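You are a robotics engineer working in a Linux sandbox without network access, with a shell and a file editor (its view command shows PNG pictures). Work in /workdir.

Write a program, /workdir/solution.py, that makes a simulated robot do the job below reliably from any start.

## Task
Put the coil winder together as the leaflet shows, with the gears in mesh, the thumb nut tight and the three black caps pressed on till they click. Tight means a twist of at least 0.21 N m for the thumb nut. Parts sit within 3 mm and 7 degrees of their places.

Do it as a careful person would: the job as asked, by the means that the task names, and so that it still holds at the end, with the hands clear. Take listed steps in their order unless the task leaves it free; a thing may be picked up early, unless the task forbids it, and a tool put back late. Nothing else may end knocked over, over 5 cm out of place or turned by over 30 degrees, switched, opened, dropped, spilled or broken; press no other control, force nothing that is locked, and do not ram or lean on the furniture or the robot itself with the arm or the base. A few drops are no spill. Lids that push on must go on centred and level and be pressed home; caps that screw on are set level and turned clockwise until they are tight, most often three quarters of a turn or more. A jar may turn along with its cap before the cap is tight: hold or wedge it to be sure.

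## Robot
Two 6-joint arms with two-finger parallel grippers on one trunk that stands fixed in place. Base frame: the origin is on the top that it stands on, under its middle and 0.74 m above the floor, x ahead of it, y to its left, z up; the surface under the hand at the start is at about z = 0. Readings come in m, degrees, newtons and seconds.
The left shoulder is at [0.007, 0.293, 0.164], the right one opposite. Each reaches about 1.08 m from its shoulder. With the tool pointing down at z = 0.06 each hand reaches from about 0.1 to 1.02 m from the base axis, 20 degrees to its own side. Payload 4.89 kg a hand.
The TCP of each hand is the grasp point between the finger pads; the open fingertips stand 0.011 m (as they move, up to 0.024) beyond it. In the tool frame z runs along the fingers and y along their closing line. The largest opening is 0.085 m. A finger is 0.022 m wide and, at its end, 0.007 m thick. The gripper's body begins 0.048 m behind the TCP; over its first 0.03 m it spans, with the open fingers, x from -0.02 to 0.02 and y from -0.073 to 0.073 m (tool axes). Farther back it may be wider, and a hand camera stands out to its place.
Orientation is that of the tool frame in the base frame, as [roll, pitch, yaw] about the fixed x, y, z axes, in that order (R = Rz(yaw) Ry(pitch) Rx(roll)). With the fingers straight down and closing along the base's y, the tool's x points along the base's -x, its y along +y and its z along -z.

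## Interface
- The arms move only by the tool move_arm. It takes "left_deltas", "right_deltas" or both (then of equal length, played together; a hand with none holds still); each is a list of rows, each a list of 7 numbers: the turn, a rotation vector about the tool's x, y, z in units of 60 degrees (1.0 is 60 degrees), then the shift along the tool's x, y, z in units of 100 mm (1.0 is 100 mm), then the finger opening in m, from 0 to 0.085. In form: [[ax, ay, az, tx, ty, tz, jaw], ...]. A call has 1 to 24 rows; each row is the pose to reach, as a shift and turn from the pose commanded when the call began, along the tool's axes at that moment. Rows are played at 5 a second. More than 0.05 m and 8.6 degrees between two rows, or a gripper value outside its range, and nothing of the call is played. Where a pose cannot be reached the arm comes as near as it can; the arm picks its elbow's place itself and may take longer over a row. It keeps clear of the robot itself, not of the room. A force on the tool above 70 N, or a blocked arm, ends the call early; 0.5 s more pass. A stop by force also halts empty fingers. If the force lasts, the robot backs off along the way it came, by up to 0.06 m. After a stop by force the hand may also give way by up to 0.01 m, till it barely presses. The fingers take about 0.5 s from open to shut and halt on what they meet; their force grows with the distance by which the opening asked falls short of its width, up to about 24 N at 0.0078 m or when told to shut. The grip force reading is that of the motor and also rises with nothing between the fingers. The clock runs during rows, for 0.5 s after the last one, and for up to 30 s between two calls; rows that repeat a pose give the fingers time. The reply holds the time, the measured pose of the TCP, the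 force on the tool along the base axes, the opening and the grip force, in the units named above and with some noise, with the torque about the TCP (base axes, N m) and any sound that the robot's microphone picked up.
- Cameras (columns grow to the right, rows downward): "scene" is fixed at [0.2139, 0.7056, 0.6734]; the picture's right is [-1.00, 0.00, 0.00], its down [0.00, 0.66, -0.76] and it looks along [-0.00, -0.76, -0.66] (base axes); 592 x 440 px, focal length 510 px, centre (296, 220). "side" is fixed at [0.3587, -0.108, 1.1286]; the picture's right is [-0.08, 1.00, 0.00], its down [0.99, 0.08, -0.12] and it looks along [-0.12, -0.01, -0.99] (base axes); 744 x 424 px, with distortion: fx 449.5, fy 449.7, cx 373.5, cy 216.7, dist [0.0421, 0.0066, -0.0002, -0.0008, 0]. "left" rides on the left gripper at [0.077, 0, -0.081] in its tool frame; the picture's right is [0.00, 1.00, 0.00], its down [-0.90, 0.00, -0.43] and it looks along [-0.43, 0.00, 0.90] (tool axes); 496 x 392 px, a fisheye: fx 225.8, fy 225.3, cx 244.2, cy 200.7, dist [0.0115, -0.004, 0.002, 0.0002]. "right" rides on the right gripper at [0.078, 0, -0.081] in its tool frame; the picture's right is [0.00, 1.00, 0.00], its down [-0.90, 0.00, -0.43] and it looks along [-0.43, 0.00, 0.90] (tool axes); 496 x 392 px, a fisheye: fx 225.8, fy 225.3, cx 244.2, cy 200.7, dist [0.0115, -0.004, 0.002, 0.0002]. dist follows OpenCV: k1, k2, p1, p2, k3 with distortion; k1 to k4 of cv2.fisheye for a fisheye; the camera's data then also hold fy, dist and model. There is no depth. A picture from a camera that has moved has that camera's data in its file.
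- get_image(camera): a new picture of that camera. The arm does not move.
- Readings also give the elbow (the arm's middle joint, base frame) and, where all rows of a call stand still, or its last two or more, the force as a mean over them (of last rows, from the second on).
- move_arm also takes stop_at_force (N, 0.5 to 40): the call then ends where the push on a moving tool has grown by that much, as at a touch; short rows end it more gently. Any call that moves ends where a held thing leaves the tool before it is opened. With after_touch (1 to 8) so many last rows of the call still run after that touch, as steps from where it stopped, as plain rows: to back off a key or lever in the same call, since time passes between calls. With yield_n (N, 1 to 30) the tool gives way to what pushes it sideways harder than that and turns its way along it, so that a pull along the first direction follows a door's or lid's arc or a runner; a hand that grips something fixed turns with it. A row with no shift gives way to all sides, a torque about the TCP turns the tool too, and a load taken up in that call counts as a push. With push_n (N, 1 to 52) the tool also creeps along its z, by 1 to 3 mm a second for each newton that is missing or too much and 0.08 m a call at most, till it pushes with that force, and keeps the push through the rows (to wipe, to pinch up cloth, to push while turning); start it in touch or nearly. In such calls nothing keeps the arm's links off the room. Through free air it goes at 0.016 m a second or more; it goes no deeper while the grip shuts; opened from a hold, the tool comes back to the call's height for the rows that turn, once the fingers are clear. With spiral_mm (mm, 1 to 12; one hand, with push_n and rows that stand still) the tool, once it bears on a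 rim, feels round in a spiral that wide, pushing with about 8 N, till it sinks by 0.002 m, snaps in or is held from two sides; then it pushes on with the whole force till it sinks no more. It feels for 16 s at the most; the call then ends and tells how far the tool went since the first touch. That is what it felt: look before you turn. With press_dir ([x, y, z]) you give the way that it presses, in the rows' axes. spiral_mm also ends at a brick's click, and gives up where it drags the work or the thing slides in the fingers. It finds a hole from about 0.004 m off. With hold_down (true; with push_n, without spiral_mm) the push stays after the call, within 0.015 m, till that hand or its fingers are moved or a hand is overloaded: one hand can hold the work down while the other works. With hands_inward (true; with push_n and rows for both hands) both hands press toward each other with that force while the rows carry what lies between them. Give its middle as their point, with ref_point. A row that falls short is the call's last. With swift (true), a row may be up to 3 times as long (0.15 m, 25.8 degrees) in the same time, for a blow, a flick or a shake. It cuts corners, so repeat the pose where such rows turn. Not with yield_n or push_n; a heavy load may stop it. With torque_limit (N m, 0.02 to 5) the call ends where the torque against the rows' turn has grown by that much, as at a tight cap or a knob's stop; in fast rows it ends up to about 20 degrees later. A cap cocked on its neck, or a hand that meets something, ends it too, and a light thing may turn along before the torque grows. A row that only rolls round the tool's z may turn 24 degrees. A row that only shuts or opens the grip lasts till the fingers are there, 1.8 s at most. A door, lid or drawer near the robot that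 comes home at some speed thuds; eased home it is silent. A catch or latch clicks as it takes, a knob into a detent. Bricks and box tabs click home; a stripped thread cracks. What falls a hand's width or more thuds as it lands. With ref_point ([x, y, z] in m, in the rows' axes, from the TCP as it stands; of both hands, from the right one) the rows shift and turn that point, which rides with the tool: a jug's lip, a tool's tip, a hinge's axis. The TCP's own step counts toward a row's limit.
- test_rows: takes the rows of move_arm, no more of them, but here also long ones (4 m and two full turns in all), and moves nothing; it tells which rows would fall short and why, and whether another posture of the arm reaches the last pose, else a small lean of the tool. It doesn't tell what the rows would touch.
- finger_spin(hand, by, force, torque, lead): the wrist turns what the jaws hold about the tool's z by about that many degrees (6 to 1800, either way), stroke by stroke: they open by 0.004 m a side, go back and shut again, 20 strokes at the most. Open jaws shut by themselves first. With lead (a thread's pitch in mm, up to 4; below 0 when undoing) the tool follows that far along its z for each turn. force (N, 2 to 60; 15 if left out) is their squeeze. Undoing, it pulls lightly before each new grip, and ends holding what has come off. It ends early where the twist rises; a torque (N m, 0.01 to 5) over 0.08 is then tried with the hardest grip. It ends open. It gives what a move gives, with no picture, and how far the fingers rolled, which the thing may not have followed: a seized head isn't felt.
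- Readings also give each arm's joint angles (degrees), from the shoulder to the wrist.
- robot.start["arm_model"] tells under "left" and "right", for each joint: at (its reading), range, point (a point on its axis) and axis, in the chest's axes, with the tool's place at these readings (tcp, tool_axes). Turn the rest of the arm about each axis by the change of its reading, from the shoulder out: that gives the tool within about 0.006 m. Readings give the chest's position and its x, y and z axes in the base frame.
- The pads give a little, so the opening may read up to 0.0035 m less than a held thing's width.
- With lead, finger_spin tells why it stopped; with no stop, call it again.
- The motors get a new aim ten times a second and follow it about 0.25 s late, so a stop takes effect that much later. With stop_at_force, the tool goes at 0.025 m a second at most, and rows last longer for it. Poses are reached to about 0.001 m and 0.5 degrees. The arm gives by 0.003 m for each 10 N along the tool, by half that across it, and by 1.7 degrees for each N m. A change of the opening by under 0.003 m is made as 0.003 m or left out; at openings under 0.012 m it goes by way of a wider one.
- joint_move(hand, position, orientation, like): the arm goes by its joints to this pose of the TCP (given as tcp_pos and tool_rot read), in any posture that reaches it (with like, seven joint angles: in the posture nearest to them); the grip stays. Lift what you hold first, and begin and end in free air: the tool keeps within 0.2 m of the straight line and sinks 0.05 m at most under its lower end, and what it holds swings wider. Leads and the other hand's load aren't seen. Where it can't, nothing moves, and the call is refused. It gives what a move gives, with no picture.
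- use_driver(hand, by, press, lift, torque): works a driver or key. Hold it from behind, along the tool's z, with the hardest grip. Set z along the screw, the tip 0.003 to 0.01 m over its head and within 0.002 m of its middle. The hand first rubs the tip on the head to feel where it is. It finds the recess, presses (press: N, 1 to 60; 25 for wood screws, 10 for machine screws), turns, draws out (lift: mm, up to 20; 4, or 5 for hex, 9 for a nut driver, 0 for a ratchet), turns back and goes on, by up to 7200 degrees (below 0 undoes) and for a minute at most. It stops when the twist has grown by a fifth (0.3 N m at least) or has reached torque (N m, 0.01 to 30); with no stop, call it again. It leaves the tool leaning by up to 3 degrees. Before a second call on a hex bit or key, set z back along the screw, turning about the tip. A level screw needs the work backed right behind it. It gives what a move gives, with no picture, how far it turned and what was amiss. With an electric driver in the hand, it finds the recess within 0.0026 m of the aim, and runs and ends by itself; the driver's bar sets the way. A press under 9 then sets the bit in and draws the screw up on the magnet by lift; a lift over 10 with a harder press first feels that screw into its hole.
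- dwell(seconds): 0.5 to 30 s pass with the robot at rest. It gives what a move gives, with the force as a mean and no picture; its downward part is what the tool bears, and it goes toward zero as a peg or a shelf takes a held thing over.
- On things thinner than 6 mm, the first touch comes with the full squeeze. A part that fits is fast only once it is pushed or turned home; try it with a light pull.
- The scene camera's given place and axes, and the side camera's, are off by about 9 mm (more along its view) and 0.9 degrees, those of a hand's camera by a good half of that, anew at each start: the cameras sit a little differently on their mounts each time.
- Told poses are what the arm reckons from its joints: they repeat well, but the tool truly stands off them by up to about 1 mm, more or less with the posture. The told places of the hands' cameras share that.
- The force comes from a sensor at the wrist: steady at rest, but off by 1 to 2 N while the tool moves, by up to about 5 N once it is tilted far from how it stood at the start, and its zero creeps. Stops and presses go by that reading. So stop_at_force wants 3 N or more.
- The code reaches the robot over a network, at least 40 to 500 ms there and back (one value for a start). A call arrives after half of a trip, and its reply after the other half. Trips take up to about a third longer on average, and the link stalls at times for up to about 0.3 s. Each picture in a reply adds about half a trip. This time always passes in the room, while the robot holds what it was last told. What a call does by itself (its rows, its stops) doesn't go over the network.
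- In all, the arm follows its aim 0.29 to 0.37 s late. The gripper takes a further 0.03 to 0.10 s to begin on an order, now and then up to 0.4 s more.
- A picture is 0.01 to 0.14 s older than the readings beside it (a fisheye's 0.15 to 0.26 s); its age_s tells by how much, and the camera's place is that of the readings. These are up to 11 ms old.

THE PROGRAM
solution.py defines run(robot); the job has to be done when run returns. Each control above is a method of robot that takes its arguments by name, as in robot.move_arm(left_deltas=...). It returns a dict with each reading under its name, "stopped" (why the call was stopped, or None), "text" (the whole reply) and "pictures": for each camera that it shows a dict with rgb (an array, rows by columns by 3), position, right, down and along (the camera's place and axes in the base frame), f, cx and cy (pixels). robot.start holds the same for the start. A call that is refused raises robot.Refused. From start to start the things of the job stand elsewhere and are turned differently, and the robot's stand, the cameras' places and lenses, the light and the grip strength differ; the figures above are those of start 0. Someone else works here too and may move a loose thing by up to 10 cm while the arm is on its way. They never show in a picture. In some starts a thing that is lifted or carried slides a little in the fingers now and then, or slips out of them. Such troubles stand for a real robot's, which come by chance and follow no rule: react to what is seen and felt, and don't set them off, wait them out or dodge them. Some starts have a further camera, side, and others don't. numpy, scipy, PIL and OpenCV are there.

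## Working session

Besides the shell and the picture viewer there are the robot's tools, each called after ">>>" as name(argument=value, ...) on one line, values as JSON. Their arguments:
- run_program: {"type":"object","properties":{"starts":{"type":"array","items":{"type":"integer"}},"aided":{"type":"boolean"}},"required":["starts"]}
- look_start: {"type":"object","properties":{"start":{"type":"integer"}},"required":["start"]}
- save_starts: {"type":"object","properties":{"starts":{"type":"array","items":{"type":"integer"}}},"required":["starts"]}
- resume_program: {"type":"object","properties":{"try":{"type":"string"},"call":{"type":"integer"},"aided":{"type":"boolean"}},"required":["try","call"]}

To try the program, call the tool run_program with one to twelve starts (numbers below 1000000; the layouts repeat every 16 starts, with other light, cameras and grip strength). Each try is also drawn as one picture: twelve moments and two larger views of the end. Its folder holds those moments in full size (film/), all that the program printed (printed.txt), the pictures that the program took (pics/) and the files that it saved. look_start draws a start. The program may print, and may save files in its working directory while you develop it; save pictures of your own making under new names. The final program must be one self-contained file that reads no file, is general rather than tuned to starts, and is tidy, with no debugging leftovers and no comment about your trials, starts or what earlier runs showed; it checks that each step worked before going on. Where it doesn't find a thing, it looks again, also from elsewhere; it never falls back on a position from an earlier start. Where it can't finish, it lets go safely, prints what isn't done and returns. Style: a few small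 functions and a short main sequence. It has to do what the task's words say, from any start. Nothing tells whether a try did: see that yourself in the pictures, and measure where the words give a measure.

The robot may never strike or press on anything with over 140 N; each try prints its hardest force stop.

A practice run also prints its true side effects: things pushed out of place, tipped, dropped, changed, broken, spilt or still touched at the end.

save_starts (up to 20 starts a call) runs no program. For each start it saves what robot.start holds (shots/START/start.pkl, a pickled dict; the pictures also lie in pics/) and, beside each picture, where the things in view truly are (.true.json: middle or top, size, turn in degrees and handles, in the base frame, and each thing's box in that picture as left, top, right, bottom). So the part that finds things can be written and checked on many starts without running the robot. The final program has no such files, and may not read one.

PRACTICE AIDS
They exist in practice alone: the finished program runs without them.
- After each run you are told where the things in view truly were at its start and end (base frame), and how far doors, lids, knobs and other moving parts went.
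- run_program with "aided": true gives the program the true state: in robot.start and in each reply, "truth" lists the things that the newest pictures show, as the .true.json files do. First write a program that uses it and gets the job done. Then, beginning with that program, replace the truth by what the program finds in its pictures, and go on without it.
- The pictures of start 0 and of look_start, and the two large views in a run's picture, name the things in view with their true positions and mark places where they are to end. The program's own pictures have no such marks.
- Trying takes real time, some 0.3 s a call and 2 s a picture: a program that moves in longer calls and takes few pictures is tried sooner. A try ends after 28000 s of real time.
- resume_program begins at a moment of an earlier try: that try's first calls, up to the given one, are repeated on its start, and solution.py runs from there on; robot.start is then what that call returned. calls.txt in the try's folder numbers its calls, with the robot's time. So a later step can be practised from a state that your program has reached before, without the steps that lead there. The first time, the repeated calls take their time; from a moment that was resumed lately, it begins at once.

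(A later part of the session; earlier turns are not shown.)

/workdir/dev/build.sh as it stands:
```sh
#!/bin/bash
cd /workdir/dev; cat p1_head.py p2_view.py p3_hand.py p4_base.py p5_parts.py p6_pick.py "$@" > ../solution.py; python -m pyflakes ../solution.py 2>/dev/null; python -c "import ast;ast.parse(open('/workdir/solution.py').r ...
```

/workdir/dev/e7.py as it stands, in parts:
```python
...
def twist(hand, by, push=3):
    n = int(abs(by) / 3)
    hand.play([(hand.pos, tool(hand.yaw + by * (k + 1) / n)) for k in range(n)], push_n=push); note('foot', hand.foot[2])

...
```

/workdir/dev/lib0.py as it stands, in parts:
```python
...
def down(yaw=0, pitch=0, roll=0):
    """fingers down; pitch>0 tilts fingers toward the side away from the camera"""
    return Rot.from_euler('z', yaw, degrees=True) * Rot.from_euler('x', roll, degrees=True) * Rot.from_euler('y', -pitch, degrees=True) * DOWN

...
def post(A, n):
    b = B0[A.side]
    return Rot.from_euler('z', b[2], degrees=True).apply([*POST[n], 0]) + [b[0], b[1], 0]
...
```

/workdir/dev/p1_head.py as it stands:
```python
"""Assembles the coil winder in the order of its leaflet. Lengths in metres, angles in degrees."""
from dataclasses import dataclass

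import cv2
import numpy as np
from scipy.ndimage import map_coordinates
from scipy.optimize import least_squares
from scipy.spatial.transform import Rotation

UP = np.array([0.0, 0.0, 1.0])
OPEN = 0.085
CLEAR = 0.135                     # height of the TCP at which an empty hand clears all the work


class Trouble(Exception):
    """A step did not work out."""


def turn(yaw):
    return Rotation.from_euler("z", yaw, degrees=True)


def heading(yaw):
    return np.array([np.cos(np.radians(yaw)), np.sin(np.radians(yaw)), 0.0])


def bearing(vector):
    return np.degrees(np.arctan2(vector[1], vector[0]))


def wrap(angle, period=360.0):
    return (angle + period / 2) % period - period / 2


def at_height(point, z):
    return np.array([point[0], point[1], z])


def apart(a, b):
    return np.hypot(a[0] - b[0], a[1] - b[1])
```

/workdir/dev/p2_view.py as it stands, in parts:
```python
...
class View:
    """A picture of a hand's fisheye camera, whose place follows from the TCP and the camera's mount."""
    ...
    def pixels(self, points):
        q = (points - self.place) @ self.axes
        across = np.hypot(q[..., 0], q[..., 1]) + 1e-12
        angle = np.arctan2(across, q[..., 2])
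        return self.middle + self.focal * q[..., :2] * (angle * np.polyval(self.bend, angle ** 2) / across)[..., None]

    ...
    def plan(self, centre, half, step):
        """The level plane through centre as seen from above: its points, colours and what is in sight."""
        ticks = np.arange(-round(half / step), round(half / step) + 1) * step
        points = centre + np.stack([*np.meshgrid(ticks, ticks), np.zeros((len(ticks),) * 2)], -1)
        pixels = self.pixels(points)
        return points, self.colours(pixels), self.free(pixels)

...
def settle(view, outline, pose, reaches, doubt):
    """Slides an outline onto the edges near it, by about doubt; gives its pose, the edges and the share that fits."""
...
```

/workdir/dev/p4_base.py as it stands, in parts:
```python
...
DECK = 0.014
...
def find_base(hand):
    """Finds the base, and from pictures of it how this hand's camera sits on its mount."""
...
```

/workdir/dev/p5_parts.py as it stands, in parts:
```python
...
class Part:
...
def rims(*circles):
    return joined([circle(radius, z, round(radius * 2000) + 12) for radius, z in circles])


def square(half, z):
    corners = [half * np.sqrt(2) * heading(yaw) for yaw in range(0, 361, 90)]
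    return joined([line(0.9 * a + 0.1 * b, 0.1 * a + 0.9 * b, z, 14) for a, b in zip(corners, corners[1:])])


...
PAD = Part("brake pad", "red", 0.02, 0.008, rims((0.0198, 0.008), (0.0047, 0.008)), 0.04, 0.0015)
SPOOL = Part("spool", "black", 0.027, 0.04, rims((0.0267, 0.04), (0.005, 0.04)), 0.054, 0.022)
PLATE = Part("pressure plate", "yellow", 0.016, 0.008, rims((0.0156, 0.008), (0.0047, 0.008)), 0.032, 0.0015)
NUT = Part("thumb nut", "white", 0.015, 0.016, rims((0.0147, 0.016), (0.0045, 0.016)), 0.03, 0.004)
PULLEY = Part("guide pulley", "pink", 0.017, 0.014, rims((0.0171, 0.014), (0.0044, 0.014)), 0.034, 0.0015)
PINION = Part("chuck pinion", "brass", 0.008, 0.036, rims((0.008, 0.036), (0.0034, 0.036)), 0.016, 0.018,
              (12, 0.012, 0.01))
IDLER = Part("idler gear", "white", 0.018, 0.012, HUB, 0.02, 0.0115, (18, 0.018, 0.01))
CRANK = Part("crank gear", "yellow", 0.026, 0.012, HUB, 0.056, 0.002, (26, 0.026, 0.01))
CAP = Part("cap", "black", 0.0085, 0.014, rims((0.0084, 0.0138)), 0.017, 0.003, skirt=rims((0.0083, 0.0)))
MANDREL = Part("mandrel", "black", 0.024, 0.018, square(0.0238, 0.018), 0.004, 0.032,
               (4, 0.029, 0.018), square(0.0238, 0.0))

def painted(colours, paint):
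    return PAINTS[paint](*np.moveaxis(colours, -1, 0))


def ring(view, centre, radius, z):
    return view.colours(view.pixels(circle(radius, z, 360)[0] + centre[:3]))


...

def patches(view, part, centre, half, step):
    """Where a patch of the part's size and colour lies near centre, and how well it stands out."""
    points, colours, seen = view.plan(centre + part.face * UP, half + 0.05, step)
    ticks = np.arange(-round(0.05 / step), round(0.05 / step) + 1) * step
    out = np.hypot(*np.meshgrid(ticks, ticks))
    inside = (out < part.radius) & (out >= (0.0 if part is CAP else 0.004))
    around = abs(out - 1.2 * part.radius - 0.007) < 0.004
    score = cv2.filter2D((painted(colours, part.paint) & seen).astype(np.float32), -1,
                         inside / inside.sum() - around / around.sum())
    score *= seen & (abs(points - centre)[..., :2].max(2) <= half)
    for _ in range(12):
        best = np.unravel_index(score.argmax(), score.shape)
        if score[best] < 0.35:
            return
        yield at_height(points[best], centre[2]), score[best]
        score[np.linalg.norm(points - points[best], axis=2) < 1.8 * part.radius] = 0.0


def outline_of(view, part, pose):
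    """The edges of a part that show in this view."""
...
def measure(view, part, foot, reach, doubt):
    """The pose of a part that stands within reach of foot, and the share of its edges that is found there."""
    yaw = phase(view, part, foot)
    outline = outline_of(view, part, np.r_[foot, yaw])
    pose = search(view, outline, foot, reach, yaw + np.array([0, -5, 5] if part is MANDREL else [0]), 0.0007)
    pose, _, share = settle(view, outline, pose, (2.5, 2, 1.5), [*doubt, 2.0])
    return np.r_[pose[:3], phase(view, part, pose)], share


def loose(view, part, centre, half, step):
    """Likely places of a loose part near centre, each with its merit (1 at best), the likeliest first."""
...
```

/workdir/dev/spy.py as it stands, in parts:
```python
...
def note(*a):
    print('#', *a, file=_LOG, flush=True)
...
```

View /workdir/v/a.png

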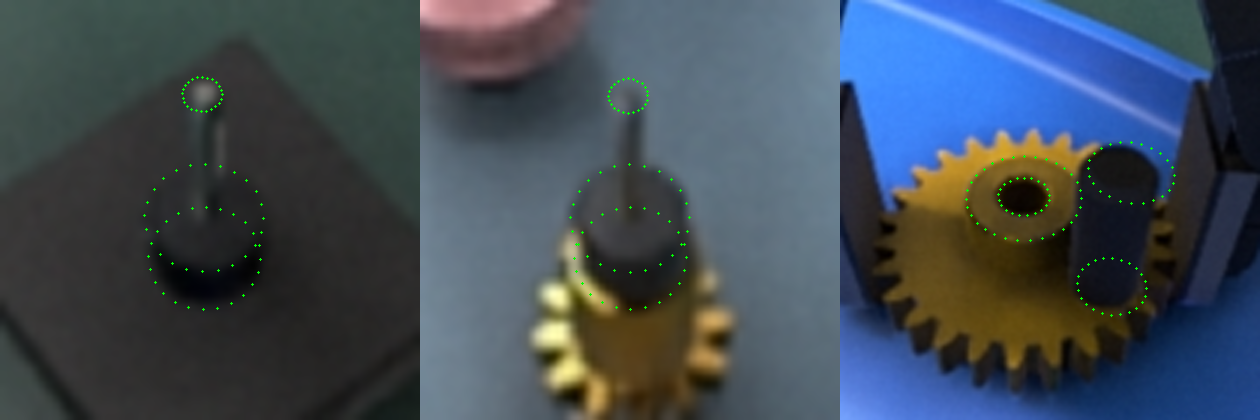

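```bash
cd /workdir/dev; cp -r /workdir/dev /tmp/dev_ctx2; cat > p3_hand.py <<'E'


# ---------------------------------------------------------------- hands

def tool(yaw, lean=0.0):
    """Fingers down with the camera behind them as seen along yaw; lean swings the wrist that way."""
    return Rotation.from_euler("ZY", [yaw, 180.0 + lean], degrees=True)


def fingertips(opening):
    """How far the fingertips stand beyond the TCP."""
    return 0.011 + 0.93 * (np.sqrt(0.05715 ** 2 - (opening / 2 - 0.0049) ** 2) - 0.04304)


class Hand:
    def __init__(self, robot, side):
        self.robot, self.side = robot, side
        self.root = at_height(robot.start["arm_model"][side]["point"][0], 0.0)
        self.outward = np.sign(self.root[1])
        self.mount = np.zeros(6)      # correction to the told place of its camera
        self.base = None              # pose of the winder's base as this hand finds it
        self.spot = None              # a free spot on the bench
        self.part = None              # what it holds
        self.load = np.zeros(3)       # the foot of that part in the tool frame
        self.jaw = OPEN
        self.clicks = 0
        self.read(robot.start)

    def read(self, reply):
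        self.text = reply["text"]
        self.clicks += "snap" in self.text or "click" in self.text
        self.pos = np.array(reply[self.side + "_tcp_pos"], float)
        self.rot = Rotation.from_euler("xyz", reply[self.side + "_tool_rot"], degrees=True)
        self.width = reply[self.side + "_gripper_width"]
        joints = reply[self.side + "_joint angles"]
        wound = self.outward * (joints[6] - joints[0])
        self.yaw = wound + wrap(bearing(self.rot.apply([0, 1, 0])) - 90.0 - wound)
        self.lean = -np.degrees(np.arcsin(self.rot.apply(UP) @ heading(self.yaw)))
        return reply["stopped"]

    @property
    def foot(self):
        return self.pos + self.rot.apply(self.load)

    def on_base(self, place):
        return self.base[:3] + turn(self.base[3]).apply(place)

    def play(self, poses, **options):
        """Plays poses given in the base frame; tells why the call was stopped, if it was."""
        back = self.rot.inv()
        rows = [[*(back * rot).as_rotvec(degrees=True) / 60, *back.apply(pos - self.pos) * 10, self.jaw]
                for pos, rot in poses]
        return self.read(self.robot.move_arm(**{self.side + "_deltas": np.array(rows).tolist()}, **options))

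    def move(self, pos, yaw=None, lean=0.0, pace=1.0, **options):
        """Goes along a straight line; tells why it was stopped, if it was."""
        goal = np.r_[pos, self.yaw if yaw is None else yaw, lean]
        for _ in range(5):
            start = np.r_[self.pos, self.yaw, self.lean]
            way = goal - start
            count = int(max(np.linalg.norm(way[:3]) / 0.035, np.linalg.norm(way[3:]) / 8.0) / pace) + 1
            marks = start + way * np.minimum(np.arange(1, count + 2) / count, 1)[:24, None]
            stopped = self.play([(m[:3], tool(*m[3:])) for m in marks], **options)
            if stopped or count < 24:
                break
        return stopped

    def go(self, pos, yaw=None, lean=0.0):
        """A move through free air, which has to arrive."""
        stopped = self.move(pos, yaw, lean)
        if stopped or np.linalg.norm(self.pos - pos) > 0.02:
            raise Trouble(stopped or f"a place is out of the {self.side} hand's reach")

    def rise(self, z):
        if self.pos[2] < z - 0.003:
            self.go(at_height(self.pos, z), lean=self.lean)

    def travel(self, pos, yaw, lean=0.0, height=CLEAR):
        """Up, across and down."""
        self.rise(max(height, pos[2]))
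        self.go(at_height(pos, max(height, pos[2])), yaw, lean)
        if pos[2] < height - 0.003:
            self.go(pos, yaw, lean)

    def still(self, rows=3, **options):
        return self.play([(self.pos, self.rot)] * rows, **options)

    def grip(self, opening):
        self.jaw = float(np.clip(opening, 0.0, OPEN))
        return self.still()

    def look(self):
        return View(self.robot.get_image(camera=self.side)["pictures"][self.side], self.pos, self.mount)

    def park(self):
        self.rise(CLEAR)
        self.jaw = OPEN
        self.travel(np.array([0.37, 0.025 + 0.315 * self.outward, 0.30]), 0.0)

    def can_reach(self, pos, yaw, lean):
        """Not where the arm folds up on itself, swings its elbow out beyond its own foot or runs out of twist."""
        back = -tool(yaw, lean).apply(UP)
        wrist = pos + 0.242 * back - self.root
        reach = np.hypot(*wrist[:2])
        if not 0.256 < reach < 0.8:
            return False
        ahead = heading(bearing(wrist) + self.outward * np.degrees(np.arcsin(0.134 / reach)))
        tilt = np.arctan2(back @ ahead, back[2])
        out, up = wrist @ ahead - 0.1 * np.cos(tilt), wrist[2] - 0.164 + 0.1 * np.sin(tilt)
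        span = np.hypot(out, up)
        rise = np.arctan2(up, out) + np.arccos(min((0.425 ** 2 + span ** 2 - 0.392 ** 2) / (0.85 * span), 1.0))
        return self.outward * 0.425 * np.cos(rise) * ahead[1] < 0.058 and abs(yaw - bearing(ahead)) < 160
E
python - <<'E'
s=open('p5_parts.py').read()
s=s.replace('''MANDREL = Part("mandrel", "black", 0.024, 0.018, square(0.0238, 0.018), 0.004, 0.032,
               (4, 0.029, 0.018), square(0.0238, 0.0))''','''MANDREL = Part("mandrel", "black", 0.007, 0.0265, rims((0.0068, 0.0265)), 0.014, 0.017, skirt=rims((0.0068, 0.0145)))
HOLDER = Part("holder", "black", 0.024, 0.018, square(0.0238, 0.018), 0.048, 0.0, (4, 0.029, 0.018),
              square(0.0238, 0.0))''')
s=s.replace("if part is MANDREL else [0]","if part is HOLDER else [0]")
s=s.replace('''def patches(''','''def handle(view, foot):
    """The bearing of the crank's black handle."""
    dark = [painted(ring(view, foot, 0.018, z), "black") for z in (0.014, 0.022, 0.03, 0.038)]
    return np.degrees(np.angle(np.prod(dark, 0) @ np.exp(1j * np.radians(np.arange(360)))))


def patches(''')
open('p5_parts.py','w').write(s)
E
cat > p6_pick.py <<'E'


# ---------------------------------------------------------------- finding and taking parts

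LIFT = 0.06


def free_spot(hand, view):
    """A bare spot in front of the base that the hand reaches upright."""
    spots = [hand.on_base([u * hand.outward, -0.115, 0.0]) for u in (-0.03, 0.0, 0.03, -0.06, 0.06, 0.09)]

    def bare(spot):
        _, colours, seen = view.plan(spot, 0.045, 0.002)
        return np.mean(seen & painted(colours, "ground") & ~painted(colours, "blue"))

    return max((spot for spot in spots if hand.can_reach(at_height(spot, CLEAR), 0.0, 0.0)),
               key=lambda spot: min(bare(spot), 0.99))


def outlooks(hand, part):
    """Pictures of the bench from one place after another."""
    side = 0.025 + 0.315 * hand.outward
    places = [(0.37, side, 0.0), (0.40, hand.base[1], 0.0), (0.37, side, 90.0), (0.37, side, -90.0),
              (0.40, hand.base[1], 90.0), (0.40, hand.base[1], -90.0)]
    hand.jaw = OPEN
    for x, y, yaw in places[1:] if part is HOLDER else places:
        hand.travel(np.array([x, y, 0.30]), yaw)
        view = hand.look()
        if yaw == 0.0:
            hand.spot = free_spot(hand, view)
        yield view


def off_base(hand, view, part, pose):
    """Is this a part of its own, rather than something that stands on the base?"""
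    face = pose[:3] + part.face * UP
    for z in (DECK, 0.04, 0.07, 0.094):
        seen = face + (view.place - face) * (z - face[2]) / (view.place[2] - face[2])
        u, v, _ = turn(-hand.base[3]).apply(seen - hand.base[:3])
        if abs(u) < 0.14 and abs(v) < (0.055 if z == DECK else 0.03):
            return False
    return True


def candidates(hand, part):
    """Places where the part seems to lie: clear sightings at once, doubtful ones after all outlooks."""
    doubtful = []
    for view in outlooks(hand, part):
        found = [sight for sight in loose(view, part, view.place, 0.3, 0.002) if off_base(hand, view, part, sight[0])]
        note("outlook", [(p[:3].round(3).tolist(), round(m, 2)) for p, m in found[:3]])
        if found and found[0][1] > 0.42:
            yield found.pop(0)[0]
        doubtful += found
    for pose, merit in sorted(doubtful, key=lambda sight: -sight[1])[:3]:
        if merit > 0.3:
            yield pose


def grasp_pose(part, foot, yaw, lean):
    """Where the TCP has to be; a leaning finger takes the part near its lowest corner."""
    aside = 0.008 * min(lean / 30.0, 1.0)
    contact = foot[:3] + (part.tips + (0.011 - aside) * np.sin(np.radians(lean))) * UP
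    return contact + tool(yaw, lean).apply([aside, 0.0, -fingertips(part.width)])


def approaches(hand, foot):
    """The yaws and leans with which the hand can take a part here, the handiest first."""
    outward = bearing(foot[:3] - hand.root)
    for lean in range(0, 45, 4):
        for aside in sorted(range(-90, 91, 15), key=abs):
            if hand.can_reach(at_height(foot, 0.1 if lean else CLEAR), outward + aside, lean):
                yield outward + aside, lean


def clutter(view, part, foot, yaw):
    """How far the places for the two fingers are from plain ground."""
    out, along = np.meshgrid(part.width / 2 + np.arange(0.004, 0.016, 0.002), np.arange(-0.012, 0.013, 0.002))
    worst = 0.0
    for side in (-1, 1):
        points = foot[:3] + part.tips * UP + np.multiply.outer(side * out, heading(yaw + 90))
        colours = view.colours(view.pixels(points + np.multiply.outer(along, heading(yaw))))
        worst = max(worst, 1.0 - painted(colours, "ground").mean() + colours.std((0, 1)).max() / 60)
    return worst


def hover(hand, part, pose):
    """Goes over a part and looks again, following it if it has moved; gives its pose and the picture, or None."""
    for _ in range(3):
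        yaw, lean = next(approaches(hand, pose), (None, None))
        if yaw is None:
            raise Trouble(f"the {part.name} lies out of reach")
        above = grasp_pose(part, pose, yaw, lean) - LIFT * tool(yaw, lean).apply(UP)
        hand.jaw = OPEN
        if lean and hand.pos[2] > CLEAR or hand.lean > 2 and not lean:
            hand.travel(at_height(hand.spot, CLEAR), yaw, lean, height=min(hand.pos[2], CLEAR))
        hand.travel(above, yaw, lean, height=0.11 if lean else CLEAR)
        view = hand.look()
        found = loose(view, part, pose, 0.11, 0.0012)
        note("hover", [(p[:3].round(4).tolist(), round(m, 2)) for p, m in found[:3]])
        found = [p for p, merit in found if merit > 0.45 and off_base(hand, view, part, p)]
        if not found:
            break
        aim, pose = pose, min(found, key=lambda p: apart(p, pose))
        if apart(aim, pose) < 0.012:
            return pose, view
    back_out(hand)


def back_out(hand):
    """Comes upright and clear of everything, by way of the free spot if the hand leans."""
    hand.rise(0.1)
    if hand.lean > 2:
        hand.go(at_height(hand.spot, CLEAR), lean=hand.lean)
    hand.go(at_height(hand.pos, max(hand.pos[2], CLEAR)))


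def take(hand, part, foot, yaw, lean):
    hand.jaw = min(part.width + 0.014, OPEN)
    grasp = grasp_pose(part, foot, yaw, lean)
    hand.go(grasp - 0.045 * tool(yaw, lean).apply(UP), yaw, lean)
    if hand.move(grasp, yaw, lean, stop_at_force=5):
        raise Trouble(f"the fingers met something beside the {part.name}")
    hand.grip(0.0365 if part is PAD else part.width - 0.01)
    if abs(hand.width - part.width) > 0.0045:
        raise Trouble(f"the {part.name} is not in the hand")
    hand.part, hand.load = part, hand.rot.inv().apply(foot[:3] - hand.pos) * [1, 0, 1]


def release(hand):
    hand.grip(hand.width + 0.014)
    hand.part, hand.load = None, np.zeros(3)
    hand.rise(hand.pos[2] + LIFT)


def put_down(hand):
    """Sets what the hand holds on the free spot."""
    yaw, lean = (-60.0 * hand.outward, hand.lean) if hand.lean > 2 else (hand.yaw, 0.0)
    hand.travel(hand.spot - tool(yaw, lean).apply(hand.load) + 0.02 * UP, yaw, lean, height=0.1 if lean else CLEAR)
    hand.move(hand.pos - 0.024 * UP, yaw, lean, stop_at_force=3)
    release(hand)
    hand.go(at_height(hand.pos, CLEAR))


def grasp_angles(hand, part, pose, view):
    """The yaw and lean for a grasp; the crank is taken with its handle in line with the camera."""
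    options = list(approaches(hand, pose))
    if part is CRANK and options[0][1] == 0:
        towards = handle(view, pose)
        return min(((towards + 180 * k, 0) for k in range(-2, 3)), key=lambda option: abs(option[0] - options[0][0]))
    costs = [max(clutter(view, part, pose, yaw), 0.25) + 0.02 * lean + 0.0005 * abs(yaw - hand.yaw) for yaw, lean in options]
    note("clutter", round(clutter(view, part, pose, options[0][0]), 2), options[0], options[np.argmin(costs)])
    return options[np.argmin(costs)]


def pick(hand, part):
    """Finds the part and takes it with the hand upright, setting it down in between if it lies too near the arm."""
    sought = HOLDER if part is MANDREL else part
    for pose in candidates(hand, sought):
        for _ in range(2):
            sight = hover(hand, sought, pose)
            if not sight:
                break
            pose, view = sight
            if part is MANDREL:
                take(hand, part, at_height(pose, 0.004), hand.yaw, 0.0)
                return
            yaw, lean = grasp_angles(hand, part, pose, view)
            take(hand, part, pose, yaw, lean)
            hand.askew = wrap(handle(view, pose) - yaw) if part is CRANK else 180.0
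            if not lean:
                return
            put_down(hand)
            pose = hand.spot
    raise Trouble(f"the {part.name} was not found")
E
cat > p7_fit.py <<'E'


# ---------------------------------------------------------------- fitting parts

SPOOL_POST = (-0.0976, 0.0, 0.088)            # tips of the posts on the base
PULLEY_POST = (-0.0356, -0.022, 0.059)
PINION_POST = (0.0162, 0.0, 0.030)
IDLER_POST = (0.0467, 0.0, 0.046)
CRANK_POST = (0.0912, 0.0, 0.046)
CHUCK = (0.0162, 0.0, 0.0518)


@dataclass
class Step:
    part: Part
    post: tuple
    seat: float                   # height of the part's foot once it is set on
    finish: object = None         # what has to be done to it then


def over(hand, step, z, yaw):
    """Where the TCP has to be for the held part's foot to stand over its post at this height."""
    return at_height(hand.on_base(step.post), z) - tool(yaw).apply(hand.load)


def check_hold(hand):
    """Measures how the part sits in the fingers."""
    view = hand.look()
    pose, share = measure(view, hand.part, hand.foot, 0.006, (0.003, 0.003, 0.003))
    note("in hand", (hand.rot.inv().apply(pose[:3] - hand.foot) * 1e3).round(1), round(share, 2))


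def line_up(hand, step):
    yaw = wrap(hand.base[3] - hand.askew)
    hand.travel(over(hand, step, step.post[2] + 0.012, yaw), yaw)
    check_hold(hand)


def lower(hand, step):
    """Slides the held part down its post, feeling for the bore and for the gaps between teeth."""
    yaw = hand.yaw

    def sink():
        goal = over(hand, step, step.seat - 0.003, hand.yaw)
        hand.move(at_height(goal, max(goal[2], step.post[2] - 0.045)), stop_at_force=4)
        note("foot", round(hand.foot[2], 4), "seat", step.seat)

    sink()
    if hand.foot[2] > max(step.post[2] - 0.005, step.seat + 0.0015):
        hand.still(push_n=8, spiral_mm=4)
        note("foot", round(hand.foot[2], 4))
    if step.part in (IDLER, CRANK):
        for aside in (20, -20, 25, -25, 25, -25):
            if hand.foot[2] > step.seat + 0.007:
                hand.move(hand.pos, yaw + aside, pace=0.35, push_n=3)
                note("foot", round(hand.foot[2], 4))
        sink()
        if step.part is CRANK:
            hand.move(over(hand, step, hand.foot[2] + 0.0005, yaw), yaw, pace=0.5)
    release(hand)


def on_post(hand, step):
    """The height of the part's foot on its post, or None if it is not there."""
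    part = step.part
    hand.jaw = OPEN
    above = hand.on_base(step.post) + (0.045 + 0.02 * (part in (SPOOL, MANDREL))) * UP
    hand.travel(at_height(above, max(above[2], 0.11)), hand.base[3] + 180, height=0.11 if apart(above, hand.pos) < 0.01 else CLEAR)
    view = hand.look()
    sights = []
    for z in np.arange(step.seat - 0.008 * (part is NUT), step.post[2] + 0.001, 0.003):
        foot = np.r_[above[:2], z, 0.0]
        pose, _, share = settle(view, outline_of(view, part, foot), foot, (2.5, 1.5), (0.0005, 0.0005, 0.002, 0.001))
        sights.append((share * painted(ring(view, pose, 0.7 * part.radius, part.face), part.paint).mean(), pose[2]))
    merit, z = max(sights)
    note("on post", round(merit, 2), round(z, 4), "seat", step.seat)
    return z if merit > 0.35 else None


def tighten(hand, step):
    """Spins the nut down its thread until the wrist feels the twist."""
    take(hand, NUT, at_height(hand.on_base(step.post), on_post(hand, step)), hand.yaw, 0.0)
    hand.part, hand.jaw = None, NUT.width + 0.014
    for _ in range(6):
        stopped = hand.read(hand.robot.finger_spin(hand=hand.side, by=1800, force=24, torque=0.3, lead=1.5))
        if stopped:
            break
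        hand.move(at_height(hand.on_base(step.post), hand.pos[2]))
    release(hand)
    if "torque asked" not in str(stopped) or (on_post(hand, step) or 1.0) > 0.0805:
        raise Trouble("the thumb nut is not tight")


def press(hand, step):
    """Presses the cap with shut fingertips, harder and harder until it clicks."""
    hand.grip(0.0)
    top = at_height(hand.on_base(step.post), step.seat + CAP.face + fingertips(0.0))
    hand.go(top + 0.012 * UP)
    hand.move(top - 0.004 * UP, stop_at_force=3)
    note("cap top off", round(hand.pos[2] - top[2], 4))
    for force in (15, 30, 48):
        if not hand.clicks:
            hand.still(7, push_n=force)
    note("cap top off", round(hand.pos[2] - top[2], 4), hand.clicks)
    hand.rise(hand.pos[2] + LIFT)
    if not hand.clicks:
        raise Trouble("the cap did not click")


STEPS = [Step(PAD, SPOOL_POST, 0.014), Step(SPOOL, SPOOL_POST, 0.022), Step(PAD, SPOOL_POST, 0.062),
         Step(PLATE, SPOOL_POST, 0.070), Step(NUT, SPOOL_POST, 0.0854, tighten),
         Step(PULLEY, PULLEY_POST, 0.035), Step(PINION, PINION_POST, 0.0158),
         Step(IDLER, IDLER_POST, 0.0158), Step(CRANK, CRANK_POST, 0.0158),
         Step(CAP, PULLEY_POST, 0.051, press), Step(CAP, IDLER_POST, 0.0385, press), Step(CAP, CRANK_POST, 0.0385, press),
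         Step(MANDREL, CHUCK, 0.037)]


def recover(hand):
    if hand.part and hand.width > hand.jaw + 0.002:
        put_down(hand)
    else:
        release(hand)
        back_out(hand)


def fit(hand, step):
    hand.clicks = 0
    height = None
    for attempt in range(4):
        try:
            if attempt:
                height = on_post(hand, step)
            if height is None:
                pick(hand, step.part)
                line_up(hand, step)
                lower(hand, step)
            elif height > step.seat + 0.004:
                take(hand, step.part, at_height(hand.on_base(step.post), height), hand.yaw, 0.0)
                lower(hand, step)
            else:
                return step.finish and step.finish(hand, step)
        except Trouble as trouble:
            print(f"{step.part.name}: {trouble}")
            note("TROUBLE", step.part.name, trouble)
            recover(hand)
    raise Trouble(f"the {step.part.name} could not be fitted")


def run(robot):
    left, right = Hand(robot, "left"), Hand(robot, "right")
    left.park()
    for hand in (right, left):
        find_base(hand)
        note(hand.side, hand.mount, hand.base)
        hand.park()
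    for step in STEPS:
        robot.tag = step.part.name
        note("STEP", step.part.name)
        if step.part is PINION:
            left.park()
        try:
            fit(left if step.part in (PAD, SPOOL, PLATE, NUT, PULLEY) else right, step)
        except Trouble as trouble:
            print("not done:", trouble)
            note("GAVE UP", trouble)
    right.park()
E
./build.sh p7_fit.py spy.py
```

```text
(no output)
```

>>> run_program(starts=[10,1,0,4], aided=true)

```text
start 10: the program ran to its end; ended at 1070 s after 502 calls; force stops 0; side effects: none; picture: runs/012_start10/film.png
truly, at the start (base frame, m): brake pad middle [0.204, 0.423, 0.008], turned -76.0 degrees; brake pad middle [0.372, 0.373, 0.008], turned -76.0 degrees; wire spool middle [0.346, 0.455, 0.024], turned -76.0 degrees; pressure plate middle [0.299, 0.355, 0.008], turned -76.0 degrees; guide pulley middle [0.227, 0.336, 0.011], turned -76.0 degrees; chuck pinion middle [0.139, -0.184, 0.022], turned -93.0 degrees; idler gear middle [0.138, -0.274, 0.014], turned -93.0 degrees; crank gear middle [0.274, -0.272, 0.023], turned -93.0 degrees; winding mandrel middle [0.38, -0.08, 0.032], turned -96.0 degrees; thumb nut middle [0.272, 0.441, 0.012], turned -76.0 degrees; push cap middle [0.209, -0.183, 0.011], turned -93.0 degrees; push cap middle [0.201, -0.238, 0.011], turned -93.0 degrees; push cap middle [0.274, -0.187, 0.011], turned -93.0 degrees; large unit middle [0.352, 0.935, 0.047], turned -30.0 degrees; leaflet middle [0.579, 0.048, 0.133], turned -93.0 degrees; large unit middle [0.352, 0.987, 0.047], turned -50.0 degrees
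truly, at the end (base frame, m): brake pad middle [0.277, 0.178, 0.065], turned 15.0 degrees; brake pad middle [0.277, 0.178, 0.018], turned 41.0 degrees; wire spool middle [0.277, 0.178, 0.041], turned 8.0 degrees; pressure plate middle [0.277, 0.178, 0.073], turned 75.0 degrees; guide pulley middle [0.255, 0.116, 0.042], turned 73.0 degrees; chuck pinion middle [0.277, 0.064, 0.034], turned -86.0 degrees; idler gear middle [0.138, -0.274, 0.014], turned -93.0 degrees; crank gear middle [0.277, -0.011, 0.035], turned -85.0 degrees; winding mandrel middle [0.277, 0.064, 0.065], turned -53.0 degrees; thumb nut middle [0.277, 0.178, 0.085], turned 160.0 degrees; push cap middle [0.277, 0.033, 0.044], turned -65.0 degrees; push cap middle [0.255, 0.116, 0.057], turned -22.0 degrees; push cap middle [0.277, -0.011, 0.044], turned -113.0 degrees; spool parts tray middle [0.288, 0.398, 0.008], turned -76.0 degrees; gear tray middle [0.211, -0.238, 0.008], turned -93.0 degrees; mandrel holder middle [0.38, -0.08, 0.009], turned -96.0 degrees
not done: the brake pad could not be fitted
idler gear: the idler gear is not in the hand
idler gear: the idler gear is not in the hand
idler gear: the idler gear is not in the hand
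idler gear: the idler gear is not in the hand
not done: the idler gear could not be fitted
crank gear: stopped in row 3 (right hand): the arm was blocked; the commanded pose is now the measured one

start 1: the program ran to its end; ended at 845 s after 409 calls; force stops 0; side effects: none; picture: runs/012_start1/film.png
truly, at the start (base frame, m): brake pad middle [0.237, 0.361, 0.008], turned -59.0 degrees; brake pad middle [0.411, 0.362, 0.008], turned -59.0 degrees; wire spool middle [0.363, 0.432, 0.024], turned -59.0 degrees; pressure plate middle [0.348, 0.323, 0.008], turned -59.0 degrees; guide pulley middle [0.284, 0.284, 0.011], turned -59.0 degrees; chuck pinion middle [0.243, -0.249, 0.022], turned -80.0 degrees; idler gear middle [0.264, -0.336, 0.014], turned -80.0 degrees; crank gear middle [0.395, -0.302, 0.023], turned -80.0 degrees; winding mandrel middle [0.47, -0.026, 0.032], turned -87.0 degrees; thumb nut middle [0.296, 0.397, 0.012], turned -59.0 degrees; push cap middle [0.311, -0.231, 0.011], turned -80.0 degrees; push cap middle [0.316, -0.286, 0.011], turned -80.0 degrees; push cap middle [0.375, -0.219, 0.011], turned -80.0 degrees; leaflet middle [0.636, 0.129, 0.133], turned -84.0 degrees; small carton middle [0.707, 0.46, 0.045], turned -84.0 degrees; mandrel holder middle [0.47, -0.026, 0.009], turned -87.0 degrees
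truly, at the end (base frame, m): brake pad middle [0.327, 0.128, 0.065], turned 55.0 degrees; brake pad middle [0.327, 0.128, 0.018], turned 45.0 degrees; wire spool middle [0.327, 0.128, 0.042], turned 29.0 degrees; pressure plate middle [0.327, 0.128, 0.073], turned 46.0 degrees; guide pulley middle [0.305, 0.066, 0.042], turned 75.0 degrees; chuck pinion middle [0.327, 0.014, 0.034], turned -29.0 degrees; idler gear middle [0.327, -0.016, 0.026], turned 42.0 degrees; crank gear middle [0.327, -0.061, 0.035], turned -90.0 degrees; winding mandrel middle [0.327, 0.015, 0.065], turned -41.0 degrees; thumb nut middle [0.327, 0.128, 0.085], turned -64.0 degrees; push cap middle [0.305, 0.066, 0.057], turned -23.0 degrees; push cap middle [0.327, -0.017, 0.044], turned -21.0 degrees; push cap middle [0.327, -0.061, 0.044], turned -22.0 degrees; spool parts tray middle [0.324, 0.361, 0.008], turned -59.0 degrees; gear tray middle [0.326, -0.284, 0.008], turned -80.0 degrees; leaflet middle [0.636, 0.129, 0.133], turned -84.0 degrees
cap: the cap was not found

start 0: the program ran to its end; ended at 911 s after 441 calls; force stops 0; side effects: none; picture: runs/012_start0/film.png
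truly, at the start (base frame, m): brake pad middle [0.166, 0.198, 0.008], turned -72.0 degrees; brake pad middle [0.336, 0.158, 0.008], turned -72.0 degrees; wire spool middle [0.305, 0.237, 0.024], turned -72.0 degrees; pressure plate middle [0.265, 0.135, 0.008], turned -72.0 degrees; guide pulley middle [0.193, 0.112, 0.011], turned -72.0 degrees; chuck pinion middle [0.21, -0.358, 0.022], turned -83.0 degrees; idler gear middle [0.225, -0.447, 0.014], turned -83.0 degrees; crank gear middle [0.358, -0.422, 0.023], turned -83.0 degrees; winding mandrel middle [0.464, -0.144, 0.032], turned -94.0 degrees; thumb nut middle [0.232, 0.219, 0.012], turned -72.0 degrees; push cap middle [0.279, -0.345, 0.011], turned -83.0 degrees; push cap middle [0.28, -0.401, 0.011], turned -83.0 degrees; push cap middle [0.343, -0.338, 0.011], turned -83.0 degrees; leaflet middle [0.64, -0.053, 0.133], turned -97.0 degrees; mandrel holder middle [0.464, -0.144, 0.009], turned -94.0 degrees; small carton middle [0.707, 0.36, 0.045], turned -84.0 degrees
truly, at the end (base frame, m): brake pad middle [0.327, 0.028, 0.018], turned 2.0 degrees; brake pad middle [0.327, 0.028, 0.065], turned 61.0 degrees; wire spool middle [0.327, 0.028, 0.041], turned 54.0 degrees; pressure plate middle [0.327, 0.028, 0.073], turned 53.0 degrees; guide pulley middle [0.305, -0.034, 0.042], turned 95.0 degrees; chuck pinion middle [0.327, -0.086, 0.034], turned -48.0 degrees; idler gear middle [0.327, -0.117, 0.026], turned 15.0 degrees; crank gear middle [0.327, -0.161, 0.035], turned -89.0 degrees; winding mandrel middle [0.327, -0.086, 0.065], turned -39.0 degrees; thumb nut middle [0.327, 0.028, 0.085], turned 158.0 degrees; push cap middle [0.327, -0.117, 0.044], turned -32.0 degrees; push cap middle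 [0.327, -0.161, 0.044], turned -7.0 degrees; push cap middle [0.305, -0.034, 0.057], turned -24.0 degrees; gear tray middle [0.29, -0.399, 0.008], turned -83.0 degrees; mandrel holder middle [0.464, -0.144, 0.009], turned -94.0 degrees; spool parts tray middle [0.251, 0.178, 0.008], turned -72.0 degrees

start 4: the program ran to its end; ended at 927 s after 469 calls; force stops 0; side effects: none; picture: runs/012_start4/film.png
truly, at the start (base frame, m): brake pad middle [0.234, 0.424, 0.008], turned -105.0 degrees; brake pad middle [0.356, 0.298, 0.008], turned -105.0 degrees; wire spool middle [0.373, 0.382, 0.024], turned -105.0 degrees; pressure plate middle [0.284, 0.318, 0.008], turned -105.0 degrees; guide pulley middle [0.211, 0.337, 0.011], turned -105.0 degrees; chuck pinion middle [0.21, -0.266, 0.022], turned -75.0 degrees; idler gear middle [0.238, -0.351, 0.014], turned -75.0 degrees; crank gear middle [0.366, -0.307, 0.023], turned -75.0 degrees; winding mandrel middle [0.439, -0.099, 0.032], turned -63.0 degrees; thumb nut middle [0.302, 0.406, 0.012], turned -105.0 degrees; push cap middle [0.277, -0.243, 0.011], turned -75.0 degrees; push cap middle [0.286, -0.297, 0.011], turned -75.0 degrees; push cap middle [0.339, -0.226, 0.011], turned -75.0 degrees; leaflet middle [0.68, 0.12, 0.133], turned -90.0 degrees; spool parts tray middle [0.295, 0.361, 0.008], turned -105.0 degrees; mandrel holder middle [0.439, -0.099, 0.009], turned -63.0 degrees
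truly, at the end (base frame, m): brake pad middle [0.327, 0.128, 0.065], turned -13.0 degrees; brake pad middle [0.327, 0.128, 0.018], turned 50.0 degrees; wire spool middle [0.327, 0.128, 0.041], turned -9.0 degrees; pressure plate middle [0.327, 0.128, 0.073], turned 22.0 degrees; guide pulley middle [0.305, 0.066, 0.042], turned 51.0 degrees; chuck pinion middle [0.327, 0.014, 0.034], turned -43.0 degrees; idler gear middle [0.327, -0.016, 0.026], turned 12.0 degrees; crank gear middle [0.327, -0.061, 0.035], turned -88.0 degrees; winding mandrel middle [0.327, 0.014, 0.065], turned -14.0 degrees; thumb nut middle [0.327, 0.128, 0.085], turned -163.0 degrees; push cap middle [0.305, 0.066, 0.057], turned -24.0 degrees; push cap middle [0.327, -0.061, 0.044], turned -68.0 degrees; push cap middle [0.327, -0.017, 0.044], turned -21.0 degrees; spool parts tray middle [0.295, 0.361, 0.008], turned -105.0 degrees; gear tray middle [0.296, -0.295, 0.008], turned -75.0 degrees; mandrel holder middle [0.439, -0.099, 0.009], turned -63.0 degrees
thumb nut: the thumb nut is not in the hand
idler gear: the idler gear is not in the hand
idler gear: the idler gear is not in the hand
not done: the idler gear could not be fitted
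cap: the cap was not found
```

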